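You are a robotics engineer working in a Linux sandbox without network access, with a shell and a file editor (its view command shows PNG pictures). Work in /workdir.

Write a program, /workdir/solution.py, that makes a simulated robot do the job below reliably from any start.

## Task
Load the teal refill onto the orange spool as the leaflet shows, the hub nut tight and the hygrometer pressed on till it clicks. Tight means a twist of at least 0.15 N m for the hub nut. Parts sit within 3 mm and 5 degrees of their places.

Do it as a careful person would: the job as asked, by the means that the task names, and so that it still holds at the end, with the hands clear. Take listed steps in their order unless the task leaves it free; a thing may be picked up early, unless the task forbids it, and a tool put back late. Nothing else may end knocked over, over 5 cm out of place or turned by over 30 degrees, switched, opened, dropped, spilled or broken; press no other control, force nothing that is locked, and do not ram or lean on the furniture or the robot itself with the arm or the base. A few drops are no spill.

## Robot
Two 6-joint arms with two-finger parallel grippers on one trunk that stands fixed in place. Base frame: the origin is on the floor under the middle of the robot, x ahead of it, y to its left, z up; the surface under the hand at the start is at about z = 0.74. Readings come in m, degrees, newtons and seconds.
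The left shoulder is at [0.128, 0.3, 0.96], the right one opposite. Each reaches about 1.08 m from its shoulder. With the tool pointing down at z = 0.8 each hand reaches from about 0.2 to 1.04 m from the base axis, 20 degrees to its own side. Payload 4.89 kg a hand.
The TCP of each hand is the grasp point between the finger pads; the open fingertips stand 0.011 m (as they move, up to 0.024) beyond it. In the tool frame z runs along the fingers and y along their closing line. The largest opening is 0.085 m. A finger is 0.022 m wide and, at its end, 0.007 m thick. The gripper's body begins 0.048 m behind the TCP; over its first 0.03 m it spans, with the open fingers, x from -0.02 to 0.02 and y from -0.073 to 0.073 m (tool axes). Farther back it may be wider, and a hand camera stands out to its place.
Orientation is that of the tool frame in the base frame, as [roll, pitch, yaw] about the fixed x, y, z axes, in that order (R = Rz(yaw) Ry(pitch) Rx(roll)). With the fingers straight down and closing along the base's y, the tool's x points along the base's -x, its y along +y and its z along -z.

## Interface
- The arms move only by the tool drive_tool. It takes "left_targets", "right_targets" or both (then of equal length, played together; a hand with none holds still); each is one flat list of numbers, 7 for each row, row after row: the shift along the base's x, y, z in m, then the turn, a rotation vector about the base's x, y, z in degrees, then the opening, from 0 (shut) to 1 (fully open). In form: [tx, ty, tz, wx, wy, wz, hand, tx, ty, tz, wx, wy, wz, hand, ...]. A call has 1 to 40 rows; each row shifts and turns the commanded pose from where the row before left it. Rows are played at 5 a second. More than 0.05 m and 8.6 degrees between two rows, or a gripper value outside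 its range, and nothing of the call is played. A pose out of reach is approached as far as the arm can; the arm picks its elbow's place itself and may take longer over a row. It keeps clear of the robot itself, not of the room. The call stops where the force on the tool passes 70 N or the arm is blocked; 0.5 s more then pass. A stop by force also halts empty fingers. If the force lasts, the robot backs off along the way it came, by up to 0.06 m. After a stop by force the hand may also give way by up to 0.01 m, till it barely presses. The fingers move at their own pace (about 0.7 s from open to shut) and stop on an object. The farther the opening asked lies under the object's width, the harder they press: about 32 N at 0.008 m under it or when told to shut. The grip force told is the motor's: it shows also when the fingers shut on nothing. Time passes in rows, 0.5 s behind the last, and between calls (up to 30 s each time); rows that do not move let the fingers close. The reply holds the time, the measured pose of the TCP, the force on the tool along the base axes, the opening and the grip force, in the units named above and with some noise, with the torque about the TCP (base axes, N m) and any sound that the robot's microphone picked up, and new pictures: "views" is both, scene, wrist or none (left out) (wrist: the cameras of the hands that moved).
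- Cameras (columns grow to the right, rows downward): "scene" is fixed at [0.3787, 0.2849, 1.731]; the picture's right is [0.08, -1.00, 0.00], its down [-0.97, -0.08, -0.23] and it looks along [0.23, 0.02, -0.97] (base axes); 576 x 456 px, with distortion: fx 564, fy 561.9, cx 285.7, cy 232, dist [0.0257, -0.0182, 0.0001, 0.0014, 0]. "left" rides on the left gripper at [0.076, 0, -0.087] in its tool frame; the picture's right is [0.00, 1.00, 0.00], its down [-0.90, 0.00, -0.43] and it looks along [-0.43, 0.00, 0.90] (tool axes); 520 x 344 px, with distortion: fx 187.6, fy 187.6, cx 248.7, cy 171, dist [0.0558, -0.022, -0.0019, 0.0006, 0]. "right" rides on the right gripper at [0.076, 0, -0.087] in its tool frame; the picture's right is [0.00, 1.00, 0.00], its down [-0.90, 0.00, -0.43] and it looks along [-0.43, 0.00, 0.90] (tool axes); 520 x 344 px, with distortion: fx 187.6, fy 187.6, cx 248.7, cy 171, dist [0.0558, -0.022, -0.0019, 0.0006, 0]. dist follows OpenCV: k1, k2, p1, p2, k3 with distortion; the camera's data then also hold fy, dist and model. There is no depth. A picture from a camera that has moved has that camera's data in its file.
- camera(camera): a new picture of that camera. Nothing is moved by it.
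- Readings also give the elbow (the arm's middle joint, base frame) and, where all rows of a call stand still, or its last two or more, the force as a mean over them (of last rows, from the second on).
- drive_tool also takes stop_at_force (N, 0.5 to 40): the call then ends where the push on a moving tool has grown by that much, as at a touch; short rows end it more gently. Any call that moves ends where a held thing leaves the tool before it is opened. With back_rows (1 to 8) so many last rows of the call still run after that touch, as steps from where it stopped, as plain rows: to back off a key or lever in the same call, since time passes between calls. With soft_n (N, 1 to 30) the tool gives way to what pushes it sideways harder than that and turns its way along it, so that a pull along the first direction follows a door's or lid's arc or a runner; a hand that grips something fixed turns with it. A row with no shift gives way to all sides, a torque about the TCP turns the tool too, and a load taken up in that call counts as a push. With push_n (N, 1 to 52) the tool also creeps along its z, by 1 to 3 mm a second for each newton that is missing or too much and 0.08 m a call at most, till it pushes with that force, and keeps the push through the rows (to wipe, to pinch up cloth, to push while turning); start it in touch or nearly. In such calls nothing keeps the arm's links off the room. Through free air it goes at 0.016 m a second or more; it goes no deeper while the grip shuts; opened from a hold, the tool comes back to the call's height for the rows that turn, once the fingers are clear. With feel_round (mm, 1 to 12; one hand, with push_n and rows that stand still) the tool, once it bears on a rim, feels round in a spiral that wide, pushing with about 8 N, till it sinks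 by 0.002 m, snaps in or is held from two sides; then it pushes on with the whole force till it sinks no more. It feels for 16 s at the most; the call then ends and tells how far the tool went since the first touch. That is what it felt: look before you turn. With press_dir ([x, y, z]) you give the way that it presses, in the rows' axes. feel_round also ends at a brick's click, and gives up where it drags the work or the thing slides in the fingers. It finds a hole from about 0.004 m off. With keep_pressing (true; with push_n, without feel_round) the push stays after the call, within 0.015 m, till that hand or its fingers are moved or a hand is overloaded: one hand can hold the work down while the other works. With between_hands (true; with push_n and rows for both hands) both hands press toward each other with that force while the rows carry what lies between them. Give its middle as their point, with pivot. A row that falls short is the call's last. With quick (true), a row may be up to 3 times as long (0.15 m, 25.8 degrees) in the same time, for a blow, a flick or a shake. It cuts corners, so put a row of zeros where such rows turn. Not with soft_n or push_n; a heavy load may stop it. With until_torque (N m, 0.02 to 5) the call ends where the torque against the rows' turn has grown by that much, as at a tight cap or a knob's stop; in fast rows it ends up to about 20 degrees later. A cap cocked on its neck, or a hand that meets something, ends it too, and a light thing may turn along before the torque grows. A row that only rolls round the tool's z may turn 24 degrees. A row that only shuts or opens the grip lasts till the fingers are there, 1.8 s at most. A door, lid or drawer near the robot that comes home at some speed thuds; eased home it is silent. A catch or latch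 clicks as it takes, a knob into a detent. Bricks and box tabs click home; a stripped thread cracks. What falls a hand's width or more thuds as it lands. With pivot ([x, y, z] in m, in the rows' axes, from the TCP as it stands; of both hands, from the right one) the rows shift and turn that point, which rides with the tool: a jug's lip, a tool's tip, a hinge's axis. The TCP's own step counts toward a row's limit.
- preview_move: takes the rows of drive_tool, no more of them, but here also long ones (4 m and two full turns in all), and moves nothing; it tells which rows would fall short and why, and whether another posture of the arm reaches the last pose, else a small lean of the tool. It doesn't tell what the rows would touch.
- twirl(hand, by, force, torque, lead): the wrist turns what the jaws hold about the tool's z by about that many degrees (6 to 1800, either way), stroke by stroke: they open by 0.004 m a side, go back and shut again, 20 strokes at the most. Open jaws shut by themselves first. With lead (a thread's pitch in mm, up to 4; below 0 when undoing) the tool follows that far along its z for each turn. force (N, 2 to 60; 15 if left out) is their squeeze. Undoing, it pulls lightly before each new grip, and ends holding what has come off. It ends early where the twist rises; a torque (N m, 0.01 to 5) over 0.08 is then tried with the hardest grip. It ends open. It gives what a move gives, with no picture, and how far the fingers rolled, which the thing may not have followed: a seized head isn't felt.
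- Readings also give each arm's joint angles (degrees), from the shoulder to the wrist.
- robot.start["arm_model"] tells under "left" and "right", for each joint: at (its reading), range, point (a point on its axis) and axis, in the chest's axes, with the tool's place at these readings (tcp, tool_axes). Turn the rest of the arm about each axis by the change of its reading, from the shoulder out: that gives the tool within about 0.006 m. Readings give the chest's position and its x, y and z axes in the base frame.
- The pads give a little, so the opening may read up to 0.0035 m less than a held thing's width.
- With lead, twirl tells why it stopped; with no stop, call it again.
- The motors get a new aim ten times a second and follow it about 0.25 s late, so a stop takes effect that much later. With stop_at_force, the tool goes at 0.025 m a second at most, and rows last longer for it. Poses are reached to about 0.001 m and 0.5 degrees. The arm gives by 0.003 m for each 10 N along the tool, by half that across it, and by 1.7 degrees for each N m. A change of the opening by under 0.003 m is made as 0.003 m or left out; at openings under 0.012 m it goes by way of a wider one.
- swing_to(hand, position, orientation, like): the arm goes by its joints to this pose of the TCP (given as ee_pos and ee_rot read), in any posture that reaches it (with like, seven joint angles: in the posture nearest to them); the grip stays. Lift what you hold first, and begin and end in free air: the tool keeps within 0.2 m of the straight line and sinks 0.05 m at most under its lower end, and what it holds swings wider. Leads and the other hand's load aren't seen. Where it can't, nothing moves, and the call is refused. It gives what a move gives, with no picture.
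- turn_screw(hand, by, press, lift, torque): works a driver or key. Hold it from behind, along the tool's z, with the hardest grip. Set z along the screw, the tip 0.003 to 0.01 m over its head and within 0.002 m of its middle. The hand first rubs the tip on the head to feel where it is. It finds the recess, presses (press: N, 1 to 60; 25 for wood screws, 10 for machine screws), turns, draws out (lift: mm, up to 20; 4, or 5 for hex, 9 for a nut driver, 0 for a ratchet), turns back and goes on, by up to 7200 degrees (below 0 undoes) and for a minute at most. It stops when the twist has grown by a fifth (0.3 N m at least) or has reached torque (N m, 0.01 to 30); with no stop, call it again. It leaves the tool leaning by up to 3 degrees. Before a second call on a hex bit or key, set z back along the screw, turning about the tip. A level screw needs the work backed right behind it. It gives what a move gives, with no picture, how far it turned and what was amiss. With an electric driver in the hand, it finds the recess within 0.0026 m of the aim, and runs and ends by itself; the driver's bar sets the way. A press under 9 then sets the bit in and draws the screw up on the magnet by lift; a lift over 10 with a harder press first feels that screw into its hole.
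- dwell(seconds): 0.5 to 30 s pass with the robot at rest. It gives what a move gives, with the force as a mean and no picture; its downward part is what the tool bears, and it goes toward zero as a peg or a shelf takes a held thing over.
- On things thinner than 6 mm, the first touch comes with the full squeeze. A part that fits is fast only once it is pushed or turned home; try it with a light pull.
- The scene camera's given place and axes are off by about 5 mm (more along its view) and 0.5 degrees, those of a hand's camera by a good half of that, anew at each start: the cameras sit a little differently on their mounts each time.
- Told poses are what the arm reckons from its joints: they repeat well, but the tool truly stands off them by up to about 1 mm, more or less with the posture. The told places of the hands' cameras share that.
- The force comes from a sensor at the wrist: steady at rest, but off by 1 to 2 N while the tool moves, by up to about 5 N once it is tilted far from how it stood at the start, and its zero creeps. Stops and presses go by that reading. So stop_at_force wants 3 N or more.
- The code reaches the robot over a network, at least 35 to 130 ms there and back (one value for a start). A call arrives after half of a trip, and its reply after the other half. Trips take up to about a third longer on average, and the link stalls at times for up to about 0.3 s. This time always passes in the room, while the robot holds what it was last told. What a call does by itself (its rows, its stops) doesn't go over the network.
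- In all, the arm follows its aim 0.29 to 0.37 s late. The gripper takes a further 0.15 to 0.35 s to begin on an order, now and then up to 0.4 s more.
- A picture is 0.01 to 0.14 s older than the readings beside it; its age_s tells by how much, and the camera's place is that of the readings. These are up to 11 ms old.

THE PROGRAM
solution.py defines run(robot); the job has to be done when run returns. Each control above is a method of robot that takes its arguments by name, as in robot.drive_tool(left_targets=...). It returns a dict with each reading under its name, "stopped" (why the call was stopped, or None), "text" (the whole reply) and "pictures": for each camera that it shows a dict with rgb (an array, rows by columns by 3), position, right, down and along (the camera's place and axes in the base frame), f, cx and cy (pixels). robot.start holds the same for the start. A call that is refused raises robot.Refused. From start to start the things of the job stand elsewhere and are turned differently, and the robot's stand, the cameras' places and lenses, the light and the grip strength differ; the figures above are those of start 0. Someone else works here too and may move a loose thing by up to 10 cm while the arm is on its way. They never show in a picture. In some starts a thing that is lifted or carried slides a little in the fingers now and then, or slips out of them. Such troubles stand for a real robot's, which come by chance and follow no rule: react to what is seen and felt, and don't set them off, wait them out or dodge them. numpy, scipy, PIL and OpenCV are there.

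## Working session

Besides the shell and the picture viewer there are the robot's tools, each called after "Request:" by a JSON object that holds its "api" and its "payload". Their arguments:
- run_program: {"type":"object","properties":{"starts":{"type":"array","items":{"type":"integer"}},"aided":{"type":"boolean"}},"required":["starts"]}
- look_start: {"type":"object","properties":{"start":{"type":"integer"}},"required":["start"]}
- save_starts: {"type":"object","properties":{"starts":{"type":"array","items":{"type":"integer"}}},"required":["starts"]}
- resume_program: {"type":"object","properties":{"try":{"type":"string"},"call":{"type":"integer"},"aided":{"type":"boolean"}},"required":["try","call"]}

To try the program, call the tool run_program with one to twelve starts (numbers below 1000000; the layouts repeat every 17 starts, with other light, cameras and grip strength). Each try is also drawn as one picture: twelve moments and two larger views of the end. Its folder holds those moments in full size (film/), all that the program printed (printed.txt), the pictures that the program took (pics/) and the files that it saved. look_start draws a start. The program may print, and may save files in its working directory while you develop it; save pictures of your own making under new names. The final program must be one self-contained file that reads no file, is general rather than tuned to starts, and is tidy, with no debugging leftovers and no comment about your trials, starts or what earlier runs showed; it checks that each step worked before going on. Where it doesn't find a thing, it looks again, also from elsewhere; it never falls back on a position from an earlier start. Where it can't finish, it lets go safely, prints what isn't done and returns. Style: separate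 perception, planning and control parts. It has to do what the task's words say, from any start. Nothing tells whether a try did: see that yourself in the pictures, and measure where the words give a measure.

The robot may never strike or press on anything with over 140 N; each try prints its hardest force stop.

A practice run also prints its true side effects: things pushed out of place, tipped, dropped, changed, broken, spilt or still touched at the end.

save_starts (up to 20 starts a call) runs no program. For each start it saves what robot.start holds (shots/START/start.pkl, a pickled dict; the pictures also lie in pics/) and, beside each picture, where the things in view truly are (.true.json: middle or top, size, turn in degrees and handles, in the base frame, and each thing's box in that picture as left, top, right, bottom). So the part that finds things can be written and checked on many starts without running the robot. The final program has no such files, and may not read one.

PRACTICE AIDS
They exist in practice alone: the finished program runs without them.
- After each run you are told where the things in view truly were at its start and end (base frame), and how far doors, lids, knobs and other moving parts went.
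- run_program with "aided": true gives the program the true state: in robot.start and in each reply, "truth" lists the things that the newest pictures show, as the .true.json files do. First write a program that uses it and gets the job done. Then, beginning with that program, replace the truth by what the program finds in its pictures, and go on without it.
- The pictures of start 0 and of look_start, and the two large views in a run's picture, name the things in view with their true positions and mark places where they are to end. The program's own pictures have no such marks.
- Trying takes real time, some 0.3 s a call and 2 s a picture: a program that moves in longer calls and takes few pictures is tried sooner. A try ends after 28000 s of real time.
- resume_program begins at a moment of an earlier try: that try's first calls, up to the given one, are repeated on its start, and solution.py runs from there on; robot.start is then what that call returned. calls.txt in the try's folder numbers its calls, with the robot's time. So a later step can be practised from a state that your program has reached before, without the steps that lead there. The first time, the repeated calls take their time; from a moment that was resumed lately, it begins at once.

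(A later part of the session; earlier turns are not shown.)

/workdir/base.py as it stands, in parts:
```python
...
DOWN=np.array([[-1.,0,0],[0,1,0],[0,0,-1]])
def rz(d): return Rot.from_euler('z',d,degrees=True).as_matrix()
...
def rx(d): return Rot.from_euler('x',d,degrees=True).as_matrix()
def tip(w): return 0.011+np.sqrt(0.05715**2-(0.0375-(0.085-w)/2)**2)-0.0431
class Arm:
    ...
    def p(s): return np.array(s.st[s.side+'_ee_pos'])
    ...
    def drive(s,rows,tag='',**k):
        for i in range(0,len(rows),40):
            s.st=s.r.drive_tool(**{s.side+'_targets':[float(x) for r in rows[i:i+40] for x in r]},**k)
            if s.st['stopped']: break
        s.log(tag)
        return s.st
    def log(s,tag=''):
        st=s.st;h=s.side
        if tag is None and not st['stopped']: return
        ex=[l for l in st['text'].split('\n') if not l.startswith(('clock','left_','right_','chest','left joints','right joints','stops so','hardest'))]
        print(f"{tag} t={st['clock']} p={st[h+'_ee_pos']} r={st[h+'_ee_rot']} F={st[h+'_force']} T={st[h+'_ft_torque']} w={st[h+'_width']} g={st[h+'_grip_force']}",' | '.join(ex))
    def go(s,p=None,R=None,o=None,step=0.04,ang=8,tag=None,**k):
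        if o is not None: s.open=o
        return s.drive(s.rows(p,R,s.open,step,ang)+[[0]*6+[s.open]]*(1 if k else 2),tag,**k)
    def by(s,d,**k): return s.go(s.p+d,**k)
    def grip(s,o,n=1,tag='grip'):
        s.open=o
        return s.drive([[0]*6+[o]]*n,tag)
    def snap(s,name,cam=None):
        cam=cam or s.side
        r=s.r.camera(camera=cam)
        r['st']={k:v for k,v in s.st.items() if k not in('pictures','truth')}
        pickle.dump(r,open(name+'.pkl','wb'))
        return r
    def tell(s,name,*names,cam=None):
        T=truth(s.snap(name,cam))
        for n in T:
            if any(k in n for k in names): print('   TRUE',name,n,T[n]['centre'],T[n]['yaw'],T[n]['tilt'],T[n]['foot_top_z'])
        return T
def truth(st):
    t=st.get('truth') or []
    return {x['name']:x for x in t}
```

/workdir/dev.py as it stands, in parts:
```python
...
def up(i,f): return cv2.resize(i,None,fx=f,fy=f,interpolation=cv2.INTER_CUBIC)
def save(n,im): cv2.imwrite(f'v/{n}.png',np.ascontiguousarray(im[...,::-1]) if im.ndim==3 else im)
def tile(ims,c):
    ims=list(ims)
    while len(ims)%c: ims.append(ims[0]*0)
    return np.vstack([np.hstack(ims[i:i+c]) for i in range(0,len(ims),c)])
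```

```bash
cd /workdir; head -14 runs/003_start15/printed.txt | cut -c1-250; python3 -c "
from dev import *
def P(n): return pickle.load(open(f'runs/003_start15/{n}.pkl','rb'))
def L(n): return P(n)['pictures']['left']['rgb'][::-1,::-1]
for n in ['high']+[f'cal{k}' for k in range(9)]+['open1','open0','up0']:
    print(n,[t['centre'] for t in P(n)['truth'] if 'upper' in t['name']])
save('a',up(tile([L(n) for n in ['high','cal0','cal1','cal4','cal7','cal8','up0','up1','up2']],3),1.2))
"
```

```text
right t=3.0 p=[0.4199, -0.25, 1.0994] r=[-180.0, 0.0, 180.0] F=[0.3, 0.0, 0.4] T=[0.01, 0.07, 0.0] w=0.0851 g=0.1 
view t=7.5 p=[0.5317, 0.269, 0.8504] r=[-180.0, 0.1, -180.0] F=[0.1, 0.1, 0.8] T=[0.0, 0.01, 0.0] w=0.0851 g=0.1 
view t=11.1 p=[0.5317, 0.2693, 0.8504] r=[-179.8, -0.3, 89.9] F=[-0.1, -0.2, 0.3] T=[0.04, -0.02, 0.0] w=0.0851 g=0.0 
view t=13.9 p=[0.5318, 0.2691, 0.8497] r=[179.8, 0.1, 29.9] F=[-0.7, -0.2, 0.7] T=[0.04, -0.1, -0.01] w=0.0851 g=0.1 
view t=18.9 p=[0.5315, 0.269, 0.8988] r=[180.0, 0.1, -179.9] F=[0.3, 0.2, 0.0] T=[-0.03, 0.04, -0.01] w=0.0851 g=0.1 
view t=22.5 p=[0.5316, 0.269, 0.8502] r=[-179.9, -0.1, -90.0] F=[-0.2, -0.1, 0.6] T=[0.03, -0.04, 0.0] w=0.0851 g=0.1 
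view t=25.2 p=[0.5316, 0.269, 0.8502] r=[-180.0, -0.2, -40.2] F=[0.2, 0.2, 0.7] T=[-0.02, 0.01, -0.01] w=0.0851 g=0.0 
view t=30.0 p=[0.5328, 0.2697, 0.85] r=[-179.9, -24.6, -179.8] F=[-0.4, -0.4, 0.4] T=[0.07, -0.09, -0.03] w=0.0851 g=0.1 
view t=32.6 p=[0.5316, 0.2687, 0.8499] r=[180.0, 24.9, 180.0] F=[-0.1, 0.8, 0.5] T=[-0.11, 0.03, -0.04] w=0.0851 g=0.1 
view t=34.4 p=[0.5318, 0.2688, 0.85] r=[179.9, 45.1, -179.9] F=[0.1, 1.6, 1.3] T=[-0.19, 0.18, -0.13] w=0.0851 g=0.0 
grip t=42.1 p=[0.629, 0.3598, 0.7897] r=[179.9, -0.2, 179.9] F=[0.5, -0.4, 0.6] T=[0.06, 0.06, -0.01] w=0.0851 g=0.0 
pre t=43.4 p=[0.6306, 0.3596, 0.7641] r=[-179.9, 0.1, 179.9] F=[-0.4, -0.6, 0.7] T=[0.09, -0.06, 0.0] w=0.0851 g=0.1 
touch1 expect 0.7600 t=46.1 p=[0.6304, 0.3596, 0.7601] r=[-179.9, 0.0, 179.9] F=[0.0, -0.4, 0.9] T=[0.06, 0.0, -0.01] w=0.0851 g=0.4 stopped in row 11 (left hand): the force on the tool changed by as much as was asked; the commanded pose now lies on 
grip t=49.1 p=[0.6302, 0.3597, 0.7899] r=[-179.9, 0.0, 179.9] F=[0.2, 0.1, 0.3] T=[-0.01, 0.03, -0.02] w=0.0551 g=0.1 
high [[0.727, 0.482, 0.759]]
cal0 [[0.727, 0.482, 0.759]]
cal1 [[0.727, 0.482, 0.759]]
cal2 [[0.727, 0.482, 0.759]]
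cal3 [[0.727, 0.482, 0.759]]
cal4 [[0.727, 0.482, 0.759]]
cal5 [[0.727, 0.482, 0.759]]
cal6 [[0.727, 0.482, 0.759]]
cal7 [[0.727, 0.482, 0.759]]
cal8 [[0.727, 0.482, 0.759]]
open1 [[0.727, 0.482, 0.759]]
open0 [[0.727, 0.482, 0.759]]
up0 [[0.653, 0.495, 0.759]]
```

View /workdir/v/a.png

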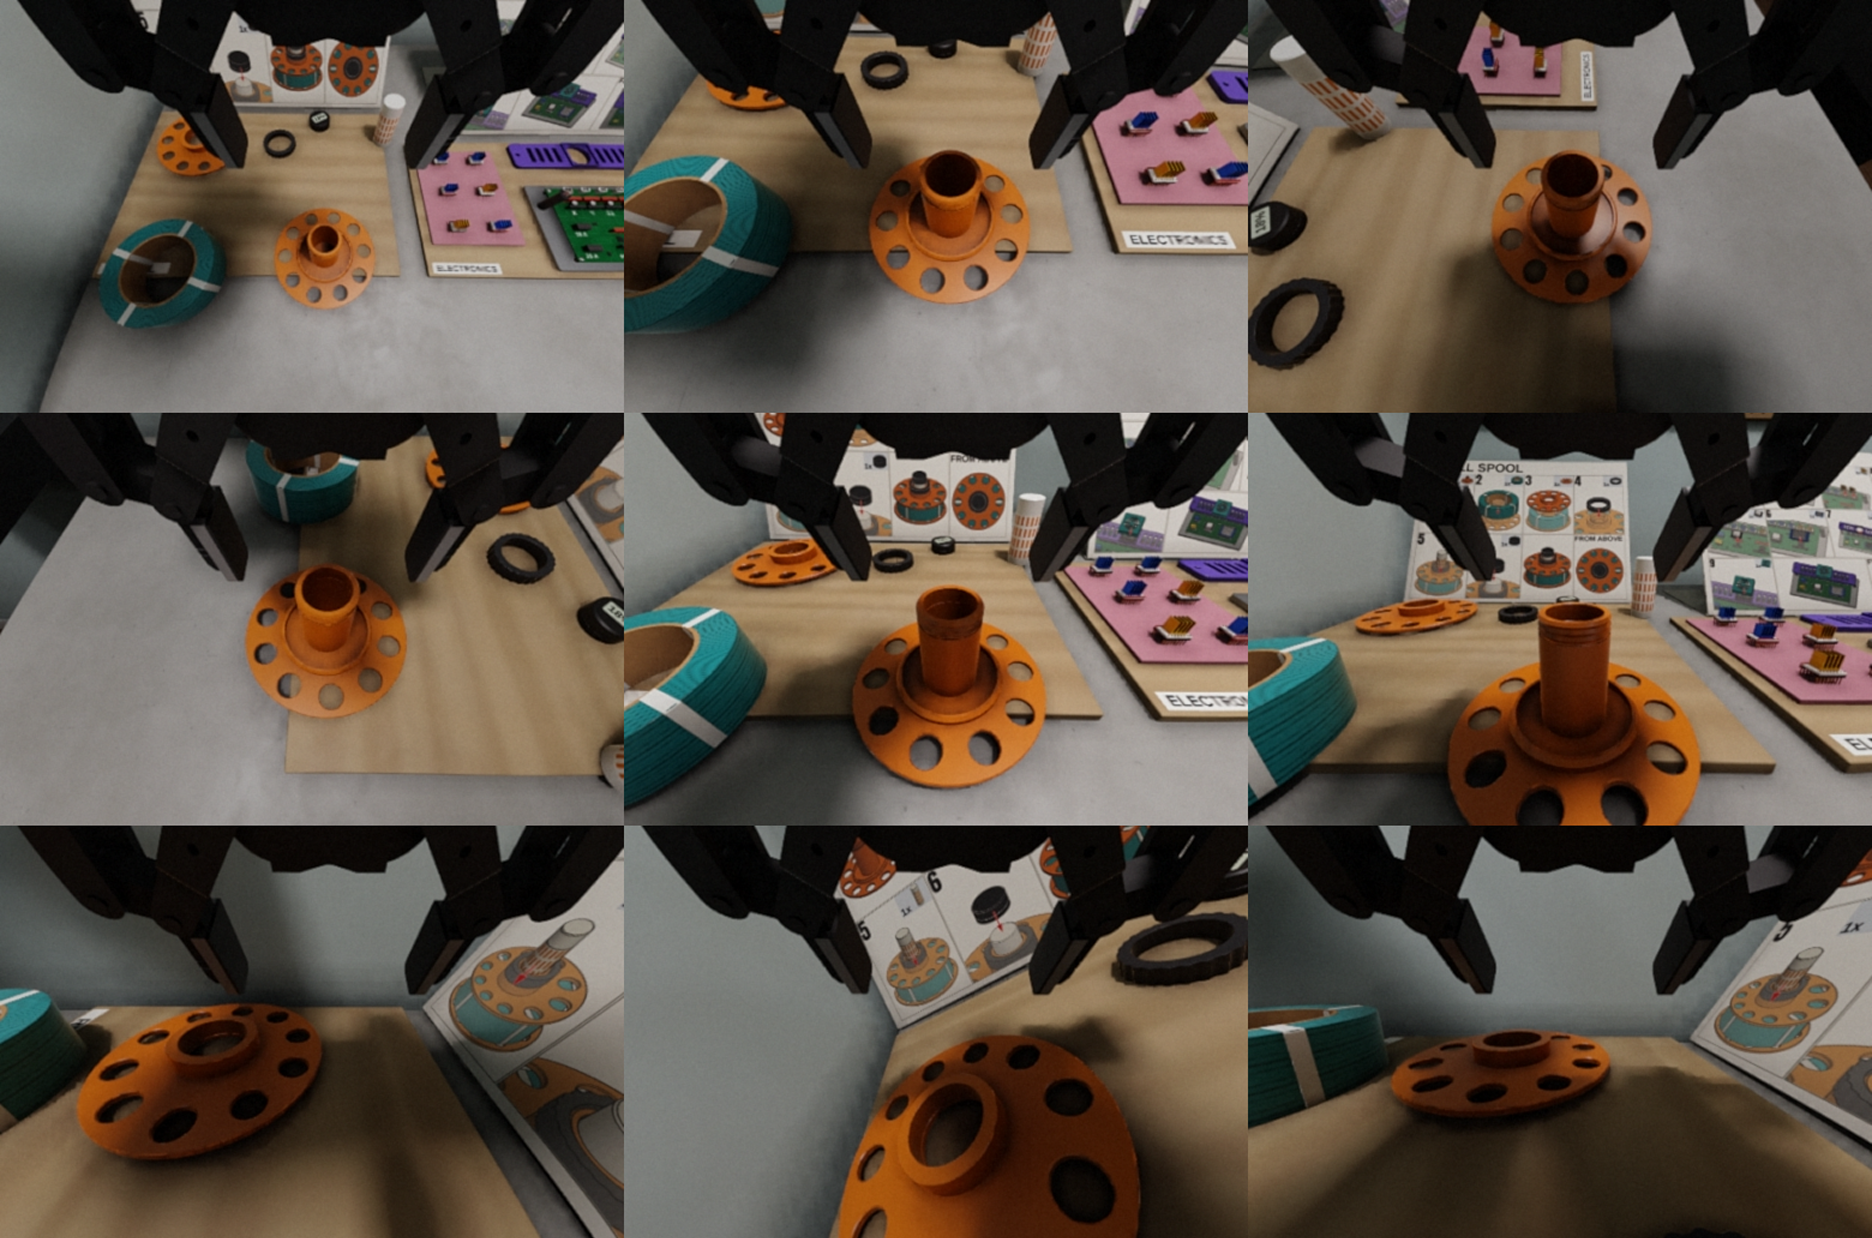

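```bash
cd /workdir
cat > ex.py <<'EOF'
def where(L,n):
    T=truth(L.snap('tmp'))
    if n not in T: T=truth(L.snap('tmp','scene'))
    return np.array(T[n]['centre'])
def run(robot):
    L=Arm(robot,'left'); Rr=Arm(robot,'right')
    Rr.go([0.42,-0.25,1.1],DOWN)
    L.go([0.55,0.33,0.98],DOWN)
    s=where(L,'lower spool half'); c=where(L,'filament refill')
    off=np.array([0,-0.0505,0])
    L.go([c[0],c[1]-0.0505,0.86],DOWN,o=0.55); c=where(L,'filament refill'); L.tell('r_pre','refill')
    L.go([c[0],c[1]-0.0505,0.86]); L.go([c[0],c[1]-0.0505,0.789-0.018+0.0247],step=0.015,tag='at')
    L.grip(0,2); L.tell('r_grip','refill')
    L.by([0,0,0.11],step=0.015,tag='lift'); L.tell('r_lift','refill')
    L.go([s[0],s[1]-0.0505,L.p[2]],step=0.02); L.tell('r_over','refill','lower')
    L.go([s[0],s[1]-0.0505,0.85],step=0.005,stop_at_force=4,tag='down1'); L.tell('r_mid','refill','lower')
    L.go([s[0],s[1]-0.0505,0.79],step=0.003,stop_at_force=5,tag='down2'); L.tell('r_down','refill','lower')
    L.grip(0.36,2); L.tell('r_open','refill','lower')
    L.by([0,0,0.07],step=0.01,tag='up'); L.tell('r_done','refill','lower')
    L.go([s[0],s[1],0.87],o=1); L.tell('r_done2','refill','lower')
    u=where(L,'upper spool half')
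    R=rx(22)@rz(90)@DOWN
    L.go([0.65,0.36,0.9],R,o=0.9)
    L.go([u[0],u[1]-0.02,0.84],R,tag='hover'); u=where(L,'upper spool half');L.tell('u_pre','upper')
    g=np.array([u[0],u[1],0.758+0.0015+0.011*np.sin(np.radians(22))])-R[:,2]*tip(0.054)+np.array([0,0.002,0])
    L.go(g-R[:,2]*0.03,R); L.go(g,R,step=0.005,stop_at_force=4,tag='at')
    L.grip(0,2); L.tell('u_grip','upper')
    L.by([0,0,0.11],step=0.015,tag='lift'); T=L.tell('u_lift','upper')
    d=L.p-np.array(T['upper spool half']['centre'])
    s=where(L,'lower spool half')
    L.go([s[0]+d[0],s[1]+d[1],L.p[2]],step=0.02); L.go([s[0]+d[0],s[1]+d[1],0.84+d[2]],step=0.01); L.tell('u_over','upper','lower')
    L.by([0,0,-0.05],step=0.002,stop_at_force=4,tag='down'); L.tell('u_down','upper','lower','refill')
EOF
cat base.py ex.py > solution.py
cat > last.sh <<'EOF'
#!/bin/bash
d=$(ls -d /workdir/runs/* | tail -1); echo $d; cut -c1-${1:-260} $d/printed.txt | sed 's/the force on the tool changed by as much as was asked.*/TOUCH/'
EOF
chmod +x last.sh
```

```text
(no output)
```

Request:
{"api": "run_program", "payload": {"starts": [7], "aided": true}}

```text
start 7: the program ran to its end; ended at 58 s after 42 calls; force stops 0; side effects: rs upper is still touched; picture: runs/004_start7/film.png
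truly, at the start (base frame, m): lower spool half middle [0.59, 0.232, 0.784], turned -88.0 degrees; filament refill middle [0.502, 0.426, 0.769], turned -67.0 degrees; upper spool half middle [0.723, 0.473, 0.759], turned -88.0 degrees; desiccant pod middle [0.79, 0.346, 0.791], turned 100.0 degrees; hub nut middle [0.725, 0.339, 0.755], turned -88.0 degrees; hygrometer middle [0.731, 0.258, 0.757], turned -88.0 degrees; axis driver middle [0.57, 0.024, 0.766], turned 90.0 degrees; extruder driver middle [0.57, 0.08, 0.766], turned -90.0 degrees; extruder driver middle [0.628, 0.024, 0.766], turned -90.0 degrees; axis driver middle [0.628, 0.08, 0.766], turned 90.0 degrees; axis driver middle [0.686, 0.024, 0.766], turned -90.0 degrees; axis driver middle [0.686, 0.08, 0.766], turned -90.0 degrees; control board middle [0.576, -0.152, 0.776], turned -90.0 degrees; electronics board middle [0.618, -0.152, 0.749], turned -90.0 degrees; fan bridge middle [0.7, -0.152, 0.755], turned -90.0 degrees; control board leaflet middle [0.852, -0.152, 0.873], turned -90.0 degrees
truly, at the end (base frame, m): lower spool half middle [0.59, 0.232, 0.784], turned -88.0 degrees; filament refill middle [0.59, 0.231, 0.773], turned -67.0 degrees; upper spool half middle [0.59, 0.232, 0.799], turned -84.0 degrees; desiccant pod middle [0.79, 0.346, 0.791], turned 100.0 degrees; hub nut middle [0.725, 0.339, 0.755], turned -88.0 degrees; hygrometer middle [0.731, 0.258, 0.757], turned -88.0 degrees; extruder driver middle [0.57, 0.08, 0.766], turned -90.0 degrees; axis driver middle [0.628, 0.08, 0.766], turned 90.0 degrees; spool board middle [0.652, 0.359, 0.744], turned -88.0 degrees; axis driver middle [0.686, 0.08, 0.766], turned -90.0 degrees; axis driver middle [0.57, 0.024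, 0.766], turned 90.0 degrees; extruder driver middle [0.628, 0.024, 0.766], turned -90.0 degrees; axis driver middle [0.686, 0.024, 0.766], turned -90.0 degrees; spool leaflet middle [0.922, 0.37, 0.873], turned -90.0 degrees; computer module middle [0.56, -0.324, 0.765], turned -90.0 degrees; electronics board middle [0.618, -0.152, 0.749], turned -90.0 degrees
[0.756, 0.846]
down2 t=25.7 p=[0.5897, 0.1806, 0.8235] r=[179.9, 0.0, -180.0] F=[0.4, 0.1, -2.8] T=[-0.15, 0.07, -0.01] w=0.0236 g=41.6 stopped in row 12 (left hand): the force on the tool changed by as much as was asked; the commanded pose now lies on the row's line, as far along as the tool got
   TRUE r_down lower spool half [0.59, 0.229, 0.784] -88.0 0 [0.749, 0.82]
   TRUE r_down filament refill [0.59, 0.23, 0.783] -67.0 5 [0.757, 0.809]
grip t=27.3 p=[0.5893, 0.1815, 0.8236] r=[179.8, 0.0, -180.0] F=[0.1, -0.3, 0.1] T=[0.04, 0.02, -0.01] w=0.0311 g=0.0 
   TRUE r_open lower spool half [0.59, 0.232, 0.784] -88.0 0 [0.749, 0.82]
   TRUE r_open filament refill [0.59, 0.231, 0.773] -67.0 0 [0.753, 0.793]
up t=29.9 p=[0.5891, 0.181, 0.8939] r=[179.8, 0.0, -180.0] F=[-0.1, -0.5, -0.4] T=[0.06, -0.01, -0.02] w=0.0311 g=0.1 
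   TRUE r_done lower spool half [0.59, 0.232, 0.784] -88.0 0 [0.749, 0.82]
   TRUE r_done filament refill [0.59, 0.231, 0.773] -67.0 0 [0.753, 0.793]
   TRUE r_done2 lower spool half [0.59, 0.232, 0.784] -88.0 0 [0.749, 0.82]
   TRUE r_done2 filament refill [0.59, 0.231, 0.773] -67.0 0 [0.753, 0.793]
hover t=37.2 p=[0.7236, 0.4532, 0.8397] r=[-179.9, 22.1, -90.1] F=[1.2, 0.3, -0.3] T=[-0.07, 0.16, 0.08] w=0.0763 g=0.0 
   TRUE u_pre upper spool half [0.723, 0.473, 0.759] -88.0 0 [0.749, 0.77]
at t=41.1 p=[0.7231, 0.4667, 0.7827] r=[-179.8, 22.1, -90.1] F=[1.1, 0.7, 0.3] T=[-0.15, 0.14, 0.08] w=0.0763 g=0.0 
grip t=43.4 p=[0.7229, 0.4671, 0.7829] r=[-179.7, 21.9, -90.0] F=[0.9, 0.9, -0.2] T=[-0.14, 0.12, 0.07] w=0.054 g=41.0 
   TRUE u_grip upper spool half [0.723, 0.473, 0.759] -88.0 0 [0.749, 0.77]
lift t=46.2 p=[0.7227, 0.4674, 0.8919] r=[-179.7, 21.9, -90.0] F=[1.1, 0.7, -0.8] T=[-0.11, 0.16, 0.08] w=0.0536 g=40.6 
   TRUE u_lift upper spool half [0.723, 0.473, 0.864] -84.0 1 [0.852, 0.876]
   TRUE u_over lower spool half [0.59, 0.232, 0.784] -88.0 0 [0.749, 0.82]
   TRUE u_over upper spool half [0.59, 0.232, 0.84] -84.0 1 [0.828, 0.852]
down t=57.6 p=[0.5901, 0.2263, 0.8266] r=[-179.9, 22.0, -90.1] F=[1.2, 0.9, 1.5] T=[-0.11, 0.21, 0.04] w=0.0536 g=40.5 stopped in row 25 (left hand): the force on the tool changed by as much as was asked; the commanded pose now lies on the row's line, as far along as the tool got
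   TRUE u_down lower spool half [0.59, 0.232, 0.784] -88.0 0 [0.749, 0.82]
   TRUE u_down filament refill [0.59, 0.231, 0.773] -67.0 0 [0.753, 0.793]
   TRUE u_down upper spool half [0.59, 0.232, 0.799] -84.0 0 [0.788, 0.81]
```

```bash
cd /workdir; ./last.sh | head -24; tail -3 $(ls -d runs/* | tail -1)/calls.txt
```

```text
/workdir/runs/004_start7
   TRUE r_pre filament refill [0.502, 0.426, 0.769] -67.0 0 [0.749, 0.789]
at t=10.9 p=[0.502, 0.3754, 0.7964] r=[-180.0, 0.0, -180.0] F=[0.3, -0.2, 0.3] T=[0.01, 0.04, 0.0] w=0.0472 g=0.1 
grip t=12.9 p=[0.502, 0.3754, 0.7965] r=[-180.0, 0.0, -180.0] F=[0.8, 0.0, 0.3] T=[-0.11, 0.08, -0.01] w=0.0232 g=41.5 
   TRUE r_grip filament refill [0.502, 0.426, 0.769] -67.0 0 [0.749, 0.789]
lift t=15.7 p=[0.5023, 0.3753, 0.9058] r=[-179.8, 0.0, -180.0] F=[0.1, -0.1, -2.9] T=[-0.12, 0.02, -0.02] w=0.0259 g=41.4 
   TRUE r_lift filament refill [0.503, 0.419, 0.856] -66.0 19 [0.811, 0.902]
   TRUE r_over lower spool half [0.59, 0.232, 0.784] -88.0 0 [0.749, 0.82]
   TRUE r_over filament refill [0.591, 0.225, 0.856] -66.0 19 [0.811, 0.901]
down1 t=22.6 p=[0.5891, 0.1811, 0.8501] r=[-179.8, 0.0, -180.0] F=[-0.1, 0.0, -2.2] T=[-0.13, 0.0, -0.01] w=0.0259 g=41.8 
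   TRUE r_mid lower spool half [0.59, 0.232, 0.784] -88.0 0 [0.749, 0.82]
   TRUE r_mid filament refill [0.59, 0.224, 0.801] -66.0 19 [0.756, 0.846]
down2 t=25.7 p=[0.5897, 0.1806, 0.8235] r=[179.9, 0.0, -180.0] F=[0.4, 0.1, -2.8] T=[-0.15, 0.07, -0.01] w=0.0236 g=41.6 stopped in row 12 (left hand): TOUCH
   TRUE r_down lower spool half [0.59, 0.229, 0.784] -88.0 0 [0.749, 0.82]
   TRUE r_down filament refill [0.59, 0.23, 0.783] -67.0 5 [0.757, 0.809]
grip t=27.3 p=[0.5893, 0.1815, 0.8236] r=[179.8, 0.0, -180.0] F=[0.1, -0.3, 0.1] T=[0.04, 0.02, -0.01] w=0.0311 g=0.0 
   TRUE r_open lower spool half [0.59, 0.232, 0.784] -88.0 0 [0.749, 0.82]
   TRUE r_open filament refill [0.59, 0.231, 0.773] -67.0 0 [0.753, 0.793]
up t=29.9 p=[0.5891, 0.181, 0.8939] r=[179.8, 0.0, -180.0] F=[-0.1, -0.5, -0.4] T=[0.06, -0.01, -0.02] w=0.0311 g=0.1 
   TRUE r_done lower spool half [0.59, 0.232, 0.784] -88.0 0 [0.749, 0.82]
   TRUE r_done filament refill [0.59, 0.231, 0.773] -67.0 0 [0.753, 0.793]
   TRUE r_done2 lower spool half [0.59, 0.232, 0.784] -88.0 0 [0.749, 0.82]
   TRUE r_done2 filament refill [0.59, 0.231, 0.773] -67.0 0 [0.753, 0.793]
hover t=37.2 p=[0.7236, 0.4532, 0.8397] r=[-179.9, 22.1, -90.1] F=[1.2, 0.3, -0.3] T=[-0.07, 0.16, 0.08] w=0.0763 g=0.0 
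40 52.1 s camera
41 57.6 s drive_tool
42 57.7 s camera
```

```bash
cd /workdir
cat > ex.py <<'EOF'
def where(L,n):
    T=truth(L.snap('tmp'))
    if n not in T: T=truth(L.snap('tmp','scene'))
    return np.array(T[n]['centre'])
def run(robot):
    L=Arm(robot,'left')
    L.grip(0.8,2); L.by([0,0,0.06],step=0.015)
    s=where(L,'lower spool half')
    L.go([s[0],s[1],0.87],DOWN,o=1); L.tell('u_done','upper')
    n=where(L,'hub nut')
    L.go([n[0],n[1],0.87],o=0.8); L.go([n[0],n[1],0.80]); n=where(L,'hub nut'); L.tell('n_pre','nut')
    L.go([n[0],n[1],0.749+0.002+tip(0.054)],step=0.008,tag='at')
    L.grip(0,2); L.tell('n_grip','nut')
    L.by([0,0,0.09],step=0.015,tag='lift'); T=L.tell('n_lift','nut')
    d=L.p-np.array(T['hub nut']['centre'])
    L.go([s[0],s[1],L.p[2]],step=0.02); L.go([s[0],s[1],0.832+d[2]],step=0.01); L.tell('n_over','nut','lower')
    L.by([0,0,-0.02],step=0.001,stop_at_force=4,tag='down'); L.tell('n_down','nut','lower')
    for k in range(8):
        L.drive([[0,0,0,0,0,-7.5,0]]*4,tag='turn',push_n=6,until_torque=0.2); L.tell('n_t%d'%k,'nut','lower','upper')
        if L.st['stopped'] or k==4: break
EOF
cat base.py ex.py > solution.py
```

```text
(no output)
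```

Request:
{"api": "resume_program", "payload": {"try": "runs/004_start7", "call": 41, "aided": true}}

```text
start 7: the program ran to its end; ended at 92 s after 30 calls; force stops 0; side effects: rs nut is still touched; picture: runs/005_start7/film.png
truly, at the start (base frame, m): lower spool half middle [0.59, 0.232, 0.784], turned -88.0 degrees; filament refill middle [0.502, 0.426, 0.769], turned -67.0 degrees; upper spool half middle [0.723, 0.473, 0.759], turned -88.0 degrees; desiccant pod middle [0.79, 0.346, 0.791], turned 100.0 degrees; hub nut middle [0.725, 0.339, 0.755], turned -88.0 degrees; hygrometer middle [0.731, 0.258, 0.757], turned -88.0 degrees; axis driver middle [0.57, 0.024, 0.766], turned 90.0 degrees; extruder driver middle [0.57, 0.08, 0.766], turned -90.0 degrees; extruder driver middle [0.628, 0.024, 0.766], turned -90.0 degrees; axis driver middle [0.628, 0.08, 0.766], turned 90.0 degrees; axis driver middle [0.686, 0.024, 0.766], turned -90.0 degrees; axis driver middle [0.686, 0.08, 0.766], turned -90.0 degrees; control board middle [0.576, -0.152, 0.776], turned -90.0 degrees; electronics board middle [0.618, -0.152, 0.749], turned -90.0 degrees; fan bridge middle [0.7, -0.152, 0.755], turned -90.0 degrees; control board leaflet middle [0.852, -0.152, 0.873], turned -90.0 degrees
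truly, at the end (base frame, m): lower spool half middle [0.59, 0.232, 0.784], turned -88.0 degrees; filament refill middle [0.59, 0.231, 0.773], turned -67.0 degrees; upper spool half middle [0.59, 0.232, 0.798], turned -84.0 degrees; desiccant pod middle [0.79, 0.346, 0.791], turned 100.0 degrees; hub nut middle [0.59, 0.232, 0.822], turned 124.0 degrees; hygrometer middle [0.731, 0.258, 0.757], turned -88.0 degrees; extruder driver middle [0.57, 0.08, 0.766], turned -90.0 degrees; spool board middle [0.652, 0.359, 0.744], turned -88.0 degrees; axis driver middle [0.628, 0.08, 0.766], turned 90.0 degrees; axis driver middle [0.686, 0.08, 0.766], turned -90.0 degrees; axis driver middle [0.57, 0.024, 0.766], turned 90.0 degrees; extruder driver middle [0.628, 0.024, 0.766], turned -90.0 degrees; axis driver middle [0.686, 0.024, 0.766], turned -90.0 degrees; spool leaflet middle [0.922, 0.37, 0.873], turned -90.0 degrees; computer module middle [0.56, -0.324, 0.765], turned -90.0 degrees; electronics board middle [0.618, -0.152, 0.749], turned -90.0 degrees
 0.0] w=0.0553 g=41.1 
   TRUE n_grip hub nut [0.725, 0.339, 0.755] -88.0 0 [0.749, 0.761]
lift t=75.8 p=[0.7248, 0.3384, 0.8618] r=[179.9, -0.1, -179.7] F=[0.1, -0.2, -0.4] T=[0.02, 0.01, -0.01] w=0.0553 g=41.3 
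   TRUE n_lift hub nut [0.725, 0.339, 0.845] -88.0 0 [0.839, 0.851]
   TRUE n_over lower spool half [0.59, 0.232, 0.784] -88.0 0 [0.749, 0.82]
   TRUE n_over hub nut [0.59, 0.232, 0.832] -89.0 0 [0.826, 0.838]
down t=83.5 p=[0.5902, 0.2315, 0.8403] r=[-180.0, -0.4, 179.9] F=[0.5, -0.2, 0.6] T=[0.07, 0.03, 0.02] w=0.0553 g=40.8 stopped in row 12 (left hand): the force on the tool changed by as much as was asked; the commanded pose now lies on the row's line, as far along as the tool got
   TRUE n_down lower spool half [0.59, 0.232, 0.784] -88.0 0 [0.749, 0.82]
   TRUE n_down hub nut [0.59, 0.232, 0.824] -86.0 0 [0.818, 0.83]
turn t=85.1 p=[0.5902, 0.2314, 0.84] r=[179.9, -0.2, 150.2] F=[-0.5, -0.2, 5.4] T=[0.07, 0.06, 0.01] w=0.0553 g=40.6 
   TRUE n_t0 lower spool half [0.59, 0.232, 0.784] -88.0 0 [0.749, 0.82]
   TRUE n_t0 upper spool half [0.59, 0.232, 0.798] -84.0 0 [0.788, 0.809]
   TRUE n_t0 hub nut [0.59, 0.232, 0.823] -116.0 0 [0.817, 0.829]
turn t=86.8 p=[0.5901, 0.2313, 0.8399] r=[179.9, -0.2, 120.3] F=[-0.2, -0.1, 5.4] T=[0.02, 0.09, 0.02] w=0.0553 g=41.3 
   TRUE n_t1 lower spool half [0.59, 0.232, 0.784] -88.0 0 [0.749, 0.82]
   TRUE n_t1 upper spool half [0.59, 0.232, 0.798] -84.0 0 [0.788, 0.809]
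   TRUE n_t1 hub nut [0.59, 0.232, 0.823] -146.0 0 [0.817, 0.829]
turn t=88.4 p=[0.5901, 0.2313, 0.8396] r=[179.9, -0.3, 90.3] F=[-0.9, -0.3, 5.1] T=[0.05, 0.02, 0.02] w=0.0553 g=41.6 
   TRUE n_t2 lower spool half [0.59, 0.232, 0.784] -88.0 0 [0.749, 0.82]
   TRUE n_t2 upper spool half [0.59, 0.232, 0.798] -84.0 0 [0.788, 0.809]
   TRUE n_t2 hub nut [0.59, 0.232, 0.823] -176.0 0 [0.817, 0.829]
turn t=90.0 p=[0.5901, 0.2313, 0.839] r=[179.9, -0.3, 60.2] F=[-1.0, 0.0, 5.3] T=[0.02, 0.04, 0.02] w=0.0553 g=41.1 
   TRUE n_t3 lower spool half [0.59, 0.232, 0.784] -88.0 0 [0.749, 0.82]
   TRUE n_t3 upper spool half [0.59, 0.232, 0.798] -84.0 0 [0.788, 0.809]
   TRUE n_t3 hub nut [0.59, 0.232, 0.823] 154.0 0 [0.817, 0.829]
turn t=91.7 p=[0.5901, 0.2314, 0.8387] r=[179.9, -0.3, 30.3] F=[-0.7, 0.3, 5.3] T=[0.01, 0.13, 0.03] w=0.0553 g=41.5 
   TRUE n_t4 lower spool half [0.59, 0.232, 0.784] -88.0 0 [0.749, 0.82]
   TRUE n_t4 upper spool half [0.59, 0.232, 0.798] -84.0 0 [0.788, 0.809]
   TRUE n_t4 hub nut [0.59, 0.232, 0.822] 124.0 0 [0.816, 0.828]
```

```bash
cd /workdir; ./last.sh 400| head -14; tail -3 $(ls -d runs/* | tail -1)/calls.txt
```

```text
/workdir/runs/005_start7
grip t=59.2 p=[0.5901, 0.2262, 0.8266] r=[-179.9, 22.0, -90.1] F=[0.9, 1.0, 0.0] T=[-0.17, 0.14, 0.07] w=0.0688 g=0.1 
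   TRUE u_done upper spool half [0.59, 0.232, 0.798] -84.0 0 [0.788, 0.809]
   TRUE n_pre hub nut [0.725, 0.339, 0.755] -88.0 0 [0.749, 0.761]
at t=71.0 p=[0.7249, 0.3387, 0.7718] r=[179.9, 0.0, -179.6] F=[-0.2, -0.6, 0.0] T=[0.06, -0.02, 0.0] w=0.0684 g=0.0 
grip t=73.4 p=[0.7248, 0.3386, 0.7719] r=[179.9, -0.1, -179.7] F=[-0.2, -0.7, 0.1] T=[0.09, -0.01, 0.0] w=0.0553 g=41.1 
   TRUE n_grip hub nut [0.725, 0.339, 0.755] -88.0 0 [0.749, 0.761]
lift t=75.8 p=[0.7248, 0.3384, 0.8618] r=[179.9, -0.1, -179.7] F=[0.1, -0.2, -0.4] T=[0.02, 0.01, -0.01] w=0.0553 g=41.3 
   TRUE n_lift hub nut [0.725, 0.339, 0.845] -88.0 0 [0.839, 0.851]
   TRUE n_over lower spool half [0.59, 0.232, 0.784] -88.0 0 [0.749, 0.82]
   TRUE n_over hub nut [0.59, 0.232, 0.832] -89.0 0 [0.826, 0.838]
down t=83.5 p=[0.5902, 0.2315, 0.8403] r=[-180.0, -0.4, 179.9] F=[0.5, -0.2, 0.6] T=[0.07, 0.03, 0.02] w=0.0553 g=40.8 stopped in row 12 (left hand): TOUCH
   TRUE n_down lower spool half [0.59, 0.232, 0.784] -88.0 0 [0.749, 0.82]
   TRUE n_down hub nut [0.59, 0.232, 0.824] -86.0 0 [0.818, 0.83]
69 90.1 s camera
70 91.7 s drive_tool
71 91.7 s camera
```

```bash
cd /workdir; cat > ex.py <<'EOF'
def run(robot):
    L=Arm(robot,'left')
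    for k in range(4):
        L.st=robot.twirl(hand='left',by=360,lead=3.0,torque=0.3,force=15); L.log('twirl'); L.tell('tw%d'%k,'nut','lower','upper')
EOF
cat base.py ex.py > solution.py
```

```text
(no output)
```

Request:
{"api": "resume_program", "payload": {"try": "runs/005_start7", "call": 70, "aided": true}}

```text
start 7: the program ran to its end; ended at 211 s after 8 calls; force stops 0; side effects: none; picture: runs/006_start7/film.png
truly, at the start (base frame, m): lower spool half middle [0.59, 0.232, 0.784], turned -88.0 degrees; filament refill middle [0.502, 0.426, 0.769], turned -67.0 degrees; upper spool half middle [0.723, 0.473, 0.759], turned -88.0 degrees; desiccant pod middle [0.79, 0.346, 0.791], turned 100.0 degrees; hub nut middle [0.725, 0.339, 0.755], turned -88.0 degrees; hygrometer middle [0.731, 0.258, 0.757], turned -88.0 degrees; axis driver middle [0.57, 0.024, 0.766], turned 90.0 degrees; extruder driver middle [0.57, 0.08, 0.766], turned -90.0 degrees; extruder driver middle [0.628, 0.024, 0.766], turned -90.0 degrees; axis driver middle [0.628, 0.08, 0.766], turned 90.0 degrees; axis driver middle [0.686, 0.024, 0.766], turned -90.0 degrees; axis driver middle [0.686, 0.08, 0.766], turned -90.0 degrees; control board middle [0.576, -0.152, 0.776], turned -90.0 degrees; electronics board middle [0.618, -0.152, 0.749], turned -90.0 degrees; fan bridge middle [0.7, -0.152, 0.755], turned -90.0 degrees; control board leaflet middle [0.852, -0.152, 0.873], turned -90.0 degrees
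truly, at the end (base frame, m): lower spool half middle [0.592, 0.232, 0.784], turned -49.0 degrees; filament refill middle [0.592, 0.232, 0.773], turned -28.0 degrees; upper spool half middle [0.592, 0.232, 0.798], turned -45.0 degrees; desiccant pod middle [0.79, 0.346, 0.791], turned 100.0 degrees; hub nut middle [0.592, 0.232, 0.815], turned 123.0 degrees; hygrometer middle [0.731, 0.258, 0.757], turned -88.0 degrees; spool board middle [0.652, 0.359, 0.744], turned -88.0 degrees; extruder driver middle [0.57, 0.08, 0.766], turned -90.0 degrees; axis driver middle [0.628, 0.08, 0.766], turned 90.0 degrees; axis driver middle [0.686, 0.08, 0.766], turned -90.0 degrees; axis driver middle [0.57, 0.024, 0.766], turned 90.0 degrees; extruder driver middle [0.628, 0.024, 0.766], turned -90.0 degrees; axis driver middle [0.686, 0.024, 0.766], turned -90.0 degrees; spool leaflet middle [0.922, 0.37, 0.873], turned -90.0 degrees; computer module middle [0.56, -0.324, 0.765], turned -90.0 degrees; electronics board middle [0.618, -0.152, 0.749], turned -90.0 degrees
twirl t=121.2 p=[0.5922, 0.23, 0.8363] r=[179.8, 0.0, 30.6] F=[0.4, -0.1, 0.5] T=[0.01, 0.06, -0.02] w=0.0691 g=0.0 fingers rolled: 360.0 | strokes: 3
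   TRUE tw0 lower spool half [0.592, 0.23, 0.784] -91.0 0 [0.749, 0.82]
   TRUE tw0 upper spool half [0.592, 0.231, 0.798] -87.0 0 [0.788, 0.809]
   TRUE tw0 hub nut [0.592, 0.23, 0.819] 122.0 0 [0.813, 0.825]
twirl t=151.3 p=[0.5923, 0.23, 0.8333] r=[-179.7, -0.1, 30.7] F=[0.0, -0.7, 0.2] T=[0.09, 0.01, 0.0] w=0.0691 g=0.1 fingers rolled: 360.0 | strokes: 3
   TRUE tw1 lower spool half [0.592, 0.23, 0.784] -92.0 0 [0.749, 0.82]
   TRUE tw1 upper spool half [0.592, 0.231, 0.798] -87.0 0 [0.788, 0.809]
   TRUE tw1 hub nut [0.592, 0.23, 0.815] 122.0 0 [0.809, 0.821]
twirl t=181.4 p=[0.593, 0.2311, 0.8337] r=[180.0, 0.0, 30.7] F=[0.0, -0.3, 0.1] T=[0.04, 0.02, -0.02] w=0.0691 g=0.0 fingers rolled: 360.0 | strokes: 3
   TRUE tw2 lower spool half [0.592, 0.231, 0.784] -49.0 0 [0.749, 0.82]
   TRUE tw2 upper spool half [0.592, 0.231, 0.798] -45.0 0 [0.788, 0.809]
   TRUE tw2 hub nut [0.592, 0.231, 0.815] 123.0 0 [0.809, 0.821]
twirl t=210.7 p=[0.592, 0.232, 0.8343] r=[179.6, -0.2, 30.7] F=[0.3, -0.7, 0.2] T=[0.1, 0.06, -0.03] w=0.0691 g=0.0 fingers rolled: 360.0 | strokes: 3
   TRUE tw3 lower spool half [0.592, 0.232, 0.784] -49.0 0 [0.749, 0.82]
   TRUE tw3 upper spool half [0.592, 0.232, 0.798] -45.0 0 [0.788, 0.809]
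   TRUE tw3 hub nut [0.592, 0.232, 0.815] 123.0 0 [0.809, 0.821]
```

```bash
cd /workdir; cat runs/006_start7/calls.txt | tail -9; cat > ex.py <<'EOF'
def run(robot):
    L=Arm(robot,'left')
    L.go([0.592,0.230,0.809+0.004+tip(0.055)],rz(60)@DOWN,o=0.8,ang=8,tag='back')
    L.grip(0,2); L.tell('x','nut','lower')
    L.drive([[0,0,0,0,0,0,0]]*5,tag='press',push_n=25,keep_pressing=True)
    for k in range(16):
        L.drive([[0,0,0,0,0,-2.5,0]]*3+[[0]*7]*3,tag='turn',push_n=25,keep_pressing=True)
        T=truth(L.snap('tmp')); print('    ',[(T[n]['yaw'],T[n]['centre'][2]) for n in ['hub nut','upper spool half','lower spool half']])
EOF
cat base.py ex.py > solution.py
```

```text
70 91.7 s drive_tool
71 121.2 s twirl
72 121.2 s camera
73 151.3 s twirl
74 151.4 s camera
75 181.4 s twirl
76 181.5 s camera
77 210.7 s twirl
78 210.8 s camera
```

Request:
{"api": "resume_program", "payload": {"try": "runs/006_start7", "call": 73, "aided": true}}

```text
start 7: the program ran to its end; ended at 174 s after 36 calls; force stops 0; side effects: rs nut is still touched; picture: runs/007_start7/film.png
truly, at the start (base frame, m): lower spool half middle [0.59, 0.232, 0.784], turned -88.0 degrees; filament refill middle [0.502, 0.426, 0.769], turned -67.0 degrees; upper spool half middle [0.723, 0.473, 0.759], turned -88.0 degrees; desiccant pod middle [0.79, 0.346, 0.791], turned 100.0 degrees; hub nut middle [0.725, 0.339, 0.755], turned -88.0 degrees; hygrometer middle [0.731, 0.258, 0.757], turned -88.0 degrees; axis driver middle [0.57, 0.024, 0.766], turned 90.0 degrees; extruder driver middle [0.57, 0.08, 0.766], turned -90.0 degrees; extruder driver middle [0.628, 0.024, 0.766], turned -90.0 degrees; axis driver middle [0.628, 0.08, 0.766], turned 90.0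 degrees; axis driver middle [0.686, 0.024, 0.766], turned -90.0 degrees; axis driver middle [0.686, 0.08, 0.766], turned -90.0 degrees; control board middle [0.576, -0.152, 0.776], turned -90.0 degrees; electronics board middle [0.618, -0.152, 0.749], turned -90.0 degrees; fan bridge middle [0.7, -0.152, 0.755], turned -90.0 degrees; control board leaflet middle [0.852, -0.152, 0.873], turned -90.0 degrees
truly, at the end (base frame, m): lower spool half middle [0.592, 0.211, 0.784], turned -92.0 degrees; filament refill middle [0.592, 0.211, 0.773], turned -71.0 degrees; upper spool half middle [0.592, 0.211, 0.798], turned -88.0 degrees; desiccant pod middle [0.79, 0.345, 0.791], turned 100.0 degrees; hub nut middle [0.592, 0.211, 0.815], turned 121.0 degrees; hygrometer middle [0.731, 0.257, 0.757], turned -88.0 degrees; extruder driver middle [0.57, 0.08, 0.766], turned -90.0 degrees; axis driver middle [0.628, 0.08, 0.766], turned 90.0 degrees; axis driver middle [0.686, 0.08, 0.766], turned -90.0 degrees; spool board middle [0.652, 0.358, 0.744], turned -88.0 degrees; axis driver middle [0.57, 0.024, 0.766], turned 90.0 degrees; extruder driver middle [0.628, 0.024, 0.766], turned -90.0 degrees; axis driver middle [0.686, 0.024, 0.766], turned -90.0 degrees; spool leaflet middle [0.922, 0.37, 0.873], turned -90.0 degrees; electronics board middle [0.618, -0.152, 0.749], turned -90.0 degrees; computer module middle [0.56, -0.324, 0.765], turned -90.0 degrees
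3] F=[1.5, 7.9, 24.0] T=[0.18, 0.06, -0.03] w=0.0553 g=41.4 left hand out of reach, approached as far as the arm can: row 1 (row 1: joint 6 at its end (1 is at the shoulder); short by 0.0 m and 2.0 degrees)
     [(122.0, 0.815), (-88.0, 0.798), (-92.0, 0.784)]
turn t=167.7 p=[0.5934, 0.219, 0.8329] r=[-179.0, -0.6, -2.7] F=[1.0, 9.2, 23.8] T=[0.09, 0.1, 0.0] w=0.0553 g=41.0 left hand out of reach, approached as far as the arm can: row 1 (row 1: joint 6 at its end (1 is at the shoulder); short by 0.0 m and 2.0 degrees)
     [(121.0, 0.815), (-88.0, 0.798), (-92.0, 0.784)]
turn t=168.8 p=[0.5934, 0.2178, 0.8331] r=[-179.0, -0.6, -2.8] F=[0.8, 9.1, 23.8] T=[0.1, 0.07, -0.02] w=0.0553 g=42.1 left hand out of reach, approached as far as the arm can: row 1 (row 1: joint 6 at its end (1 is at the shoulder); short by 0.0 m and 2.0 degrees)
     [(121.0, 0.815), (-88.0, 0.798), (-92.0, 0.784)]
turn t=169.8 p=[0.5932, 0.2163, 0.8327] r=[-179.2, -0.6, -3.1] F=[0.2, 9.4, 23.6] T=[0.29, -0.06, 0.0] w=0.0553 g=41.2 left hand out of reach, approached as far as the arm can: row 1 (row 1: joint 6 at its end (1 is at the shoulder); short by 0.0 m and 2.0 degrees)
     [(121.0, 0.815), (-88.0, 0.798), (-92.0, 0.784)]
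turn t=170.8 p=[0.5932, 0.2153, 0.8329] r=[-179.2, -0.6, -3.2] F=[0.4, 9.4, 23.4] T=[0.3, -0.01, -0.01] w=0.0553 g=41.5 left hand out of reach, approached as far as the arm can: row 1 (row 1: joint 6 at its end (1 is at the shoulder); short by 0.0 m and 2.0 degrees)
     [(121.0, 0.815), (-88.0, 0.798), (-92.0, 0.784)]
turn t=171.9 p=[0.5927, 0.2131, 0.8329] r=[-179.3, -0.6, -3.2] F=[1.1, 8.2, 23.4] T=[0.24, -0.02, 0.0] w=0.0553 g=41.8 left hand out of reach, approached as far as the arm can: row 1 (row 1: joint 6 at its end (1 is at the shoulder); short by 0.0 m and 2.0 degrees)
     [(121.0, 0.815), (-88.0, 0.798), (-92.0, 0.784)]
turn t=172.9 p=[0.5926, 0.2126, 0.8329] r=[-179.3, -0.6, -3.2] F=[0.5, 9.0, 23.8] T=[0.26, 0.02, -0.01] w=0.0553 g=42.1 left hand out of reach, approached as far as the arm can: row 1 (row 1: joint 6 at its end (1 is at the shoulder); short by 0.0 m and 2.0 degrees)
     [(121.0, 0.815), (-88.0, 0.798), (-92.0, 0.784)]
turn t=174.0 p=[0.5926, 0.2105, 0.8329] r=[-179.2, -0.7, -3.6] F=[1.6, 8.0, 23.9] T=[0.14, 0.05, 0.01] w=0.0553 g=41.8 left hand out of reach, approached as far as the arm can: row 1 (row 1: joint 6 at its end (1 is at the shoulder); short by 0.0 m and 2.0 degrees)
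     [(121.0, 0.815), (-88.0, 0.798), (-92.0, 0.784)]
```

```bash
cd /workdir; ./last.sh 300| head -18
```

```text
/workdir/runs/007_start7
back t=153.1 p=[0.5921, 0.23, 0.8333] r=[-179.6, -0.1, -1.5] F=[0.8, -0.1, 0.3] T=[0.01, 0.13, -0.01] w=0.0691 g=0.0 left hand out of reach, approached as far as the arm can: row 5 (row 5: joint 6 at its end (1 is at the shoulder); short by 0.001 m and 8.0 degrees)
grip t=155.5 p=[0.5921, 0.23, 0.8335] r=[-179.7, -0.1, -1.4] F=[0.3, -0.1, 0.4] T=[0.02, 0.03, -0.02] w=0.0553 g=41.8 
   TRUE x lower spool half [0.592, 0.23, 0.784] -92.0 0 [0.749, 0.82]
   TRUE x hub nut [0.592, 0.23, 0.815] 122.0 0 [0.809, 0.821]
press t=157.4 p=[0.5924, 0.2299, 0.8333] r=[-179.7, -0.2, -1.4] F=[-4.5, 1.0, 23.8] T=[0.04, 0.21, -0.02] w=0.0553 g=41.7 
turn t=158.4 p=[0.5925, 0.2297, 0.8333] r=[-179.6, -0.3, -1.4] F=[-3.8, 4.4, 23.8] T=[0.04, 0.18, -0.03] w=0.0553 g=41.4 left hand out of reach, approached as far as the arm can: row 1 (row 1: joint 6 at its end (1 is at the shoulder); short by 0.0 m and 2.0 degrees)
     [(122.0, 0.815), (-87.0, 0.798), (-92.0, 0.784)]
turn t=159.4 p=[0.5926, 0.2292, 0.8333] r=[-179.5, -0.3, -1.4] F=[-2.7, 7.5, 23.9] T=[0.04, 0.13, -0.04] w=0.0553 g=41.3 left hand out of reach, approached as far as the arm can: row 1 (row 1: joint 6 at its end (1 is at the shoulder); short by 0.0 m and 2.0 degrees)
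     [(123.0, 0.815), (-87.0, 0.798), (-92.0, 0.784)]
turn t=160.5 p=[0.5935, 0.228, 0.8331] r=[-179.5, -0.3, -1.8] F=[-3.2, 7.2, 23.5] T=[0.1, 0.13, 0.01] w=0.0553 g=42.1 left hand out of reach, approached as far as the arm can: row 1 (row 1: joint 6 at its end (1 is at the shoulder); short by 0.0 m and 2.0 degrees)
     [(122.0, 0.815), (-87.0, 0.798), (-92.0, 0.784)]
turn t=161.5 p=[0.5937, 0.2266, 0.8334] r=[-179.4, -0.3, -1.8] F=[-1.5, 7.9, 22.9] T=[0.08, 0.11, -0.02] w=0.0553 g=41.7 left hand out of reach, approached as far as the arm can: row 1 (row 1: joint 6 at its end (1 is at the shoulder); short by 0.0 m and 2.0 degrees)
     [(122.0, 0.815), (-87.0, 0.798), (-92.0, 0.784)]
turn t=162.5 p=[0.5937, 0.2261, 0.8333] r=[-179.3, -0.4, -1.9] F=[0.6, 8.6, 24.8] T=[0.17, 0.08, -0.03] w=0.0553 g=42.2 left hand out of reach, approached as far as the arm can: row 1 (row 1: joint 6 at its end (1 is at the shoulder); short by 0.0 m and 2.0 degrees)
     [(122.0, 0.815), (-87.0, 0.798), (-92.0, 0.784)]
turn t=163.6 p=[0.5939, 0.2245, 0.8331] r=[-179.1, -0.4, -2.2] F=[-0.2, 8.1, 24.5] T=[0.18, 0.09, 0.0] w=0.0553 g=41.9 left hand out of reach, approached as far as the arm can: row 1 (row 1: joint 6 at its end (1 is at the shoulder); short by 0.0 m and 2.0 degrees)
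     [(122.0, 0.815), (-88.0, 0.798), (-92.0, 0.784)]
```

```bash
cd /workdir; cat > ex.py <<'EOF'
def run(robot):
    L=Arm(robot,'left')
    L.go([0.592,0.230,0.809+0.004+tip(0.055)],DOWN,o=0.8,ang=8,tag='back')
    L.go([0.592,0.230,0.809+0.004+tip(0.055)],rz(60)@DOWN,o=0.8,ang=8,tag='back')
    L.grip(0,2); L.tell('x','nut','lower')
    L.drive([[0,0,0,0,0,0,0]]*5,tag='press',push_n=30,keep_pressing=True)
    for k in range(20):
        L.drive([[0,0,0,0,0,-2.5,0]]*3+[[0]*7]*3,tag=None,push_n=30,keep_pressing=True)
        T=truth(L.snap('tmp')); st=L.st; print(st['left_ee_rot'][2],st['left_ee_pos'],st['left_force'],st['left_ft_torque'],[T[n]['yaw'] for n in ['hub nut','upper spool half','lower spool half']],[l for l in st['text'].split('\n') if 'sound' in l or 'hear' in l])
    print(st['text'])
EOF
cat base.py ex.py > solution.py
```

```text
(no output)
```

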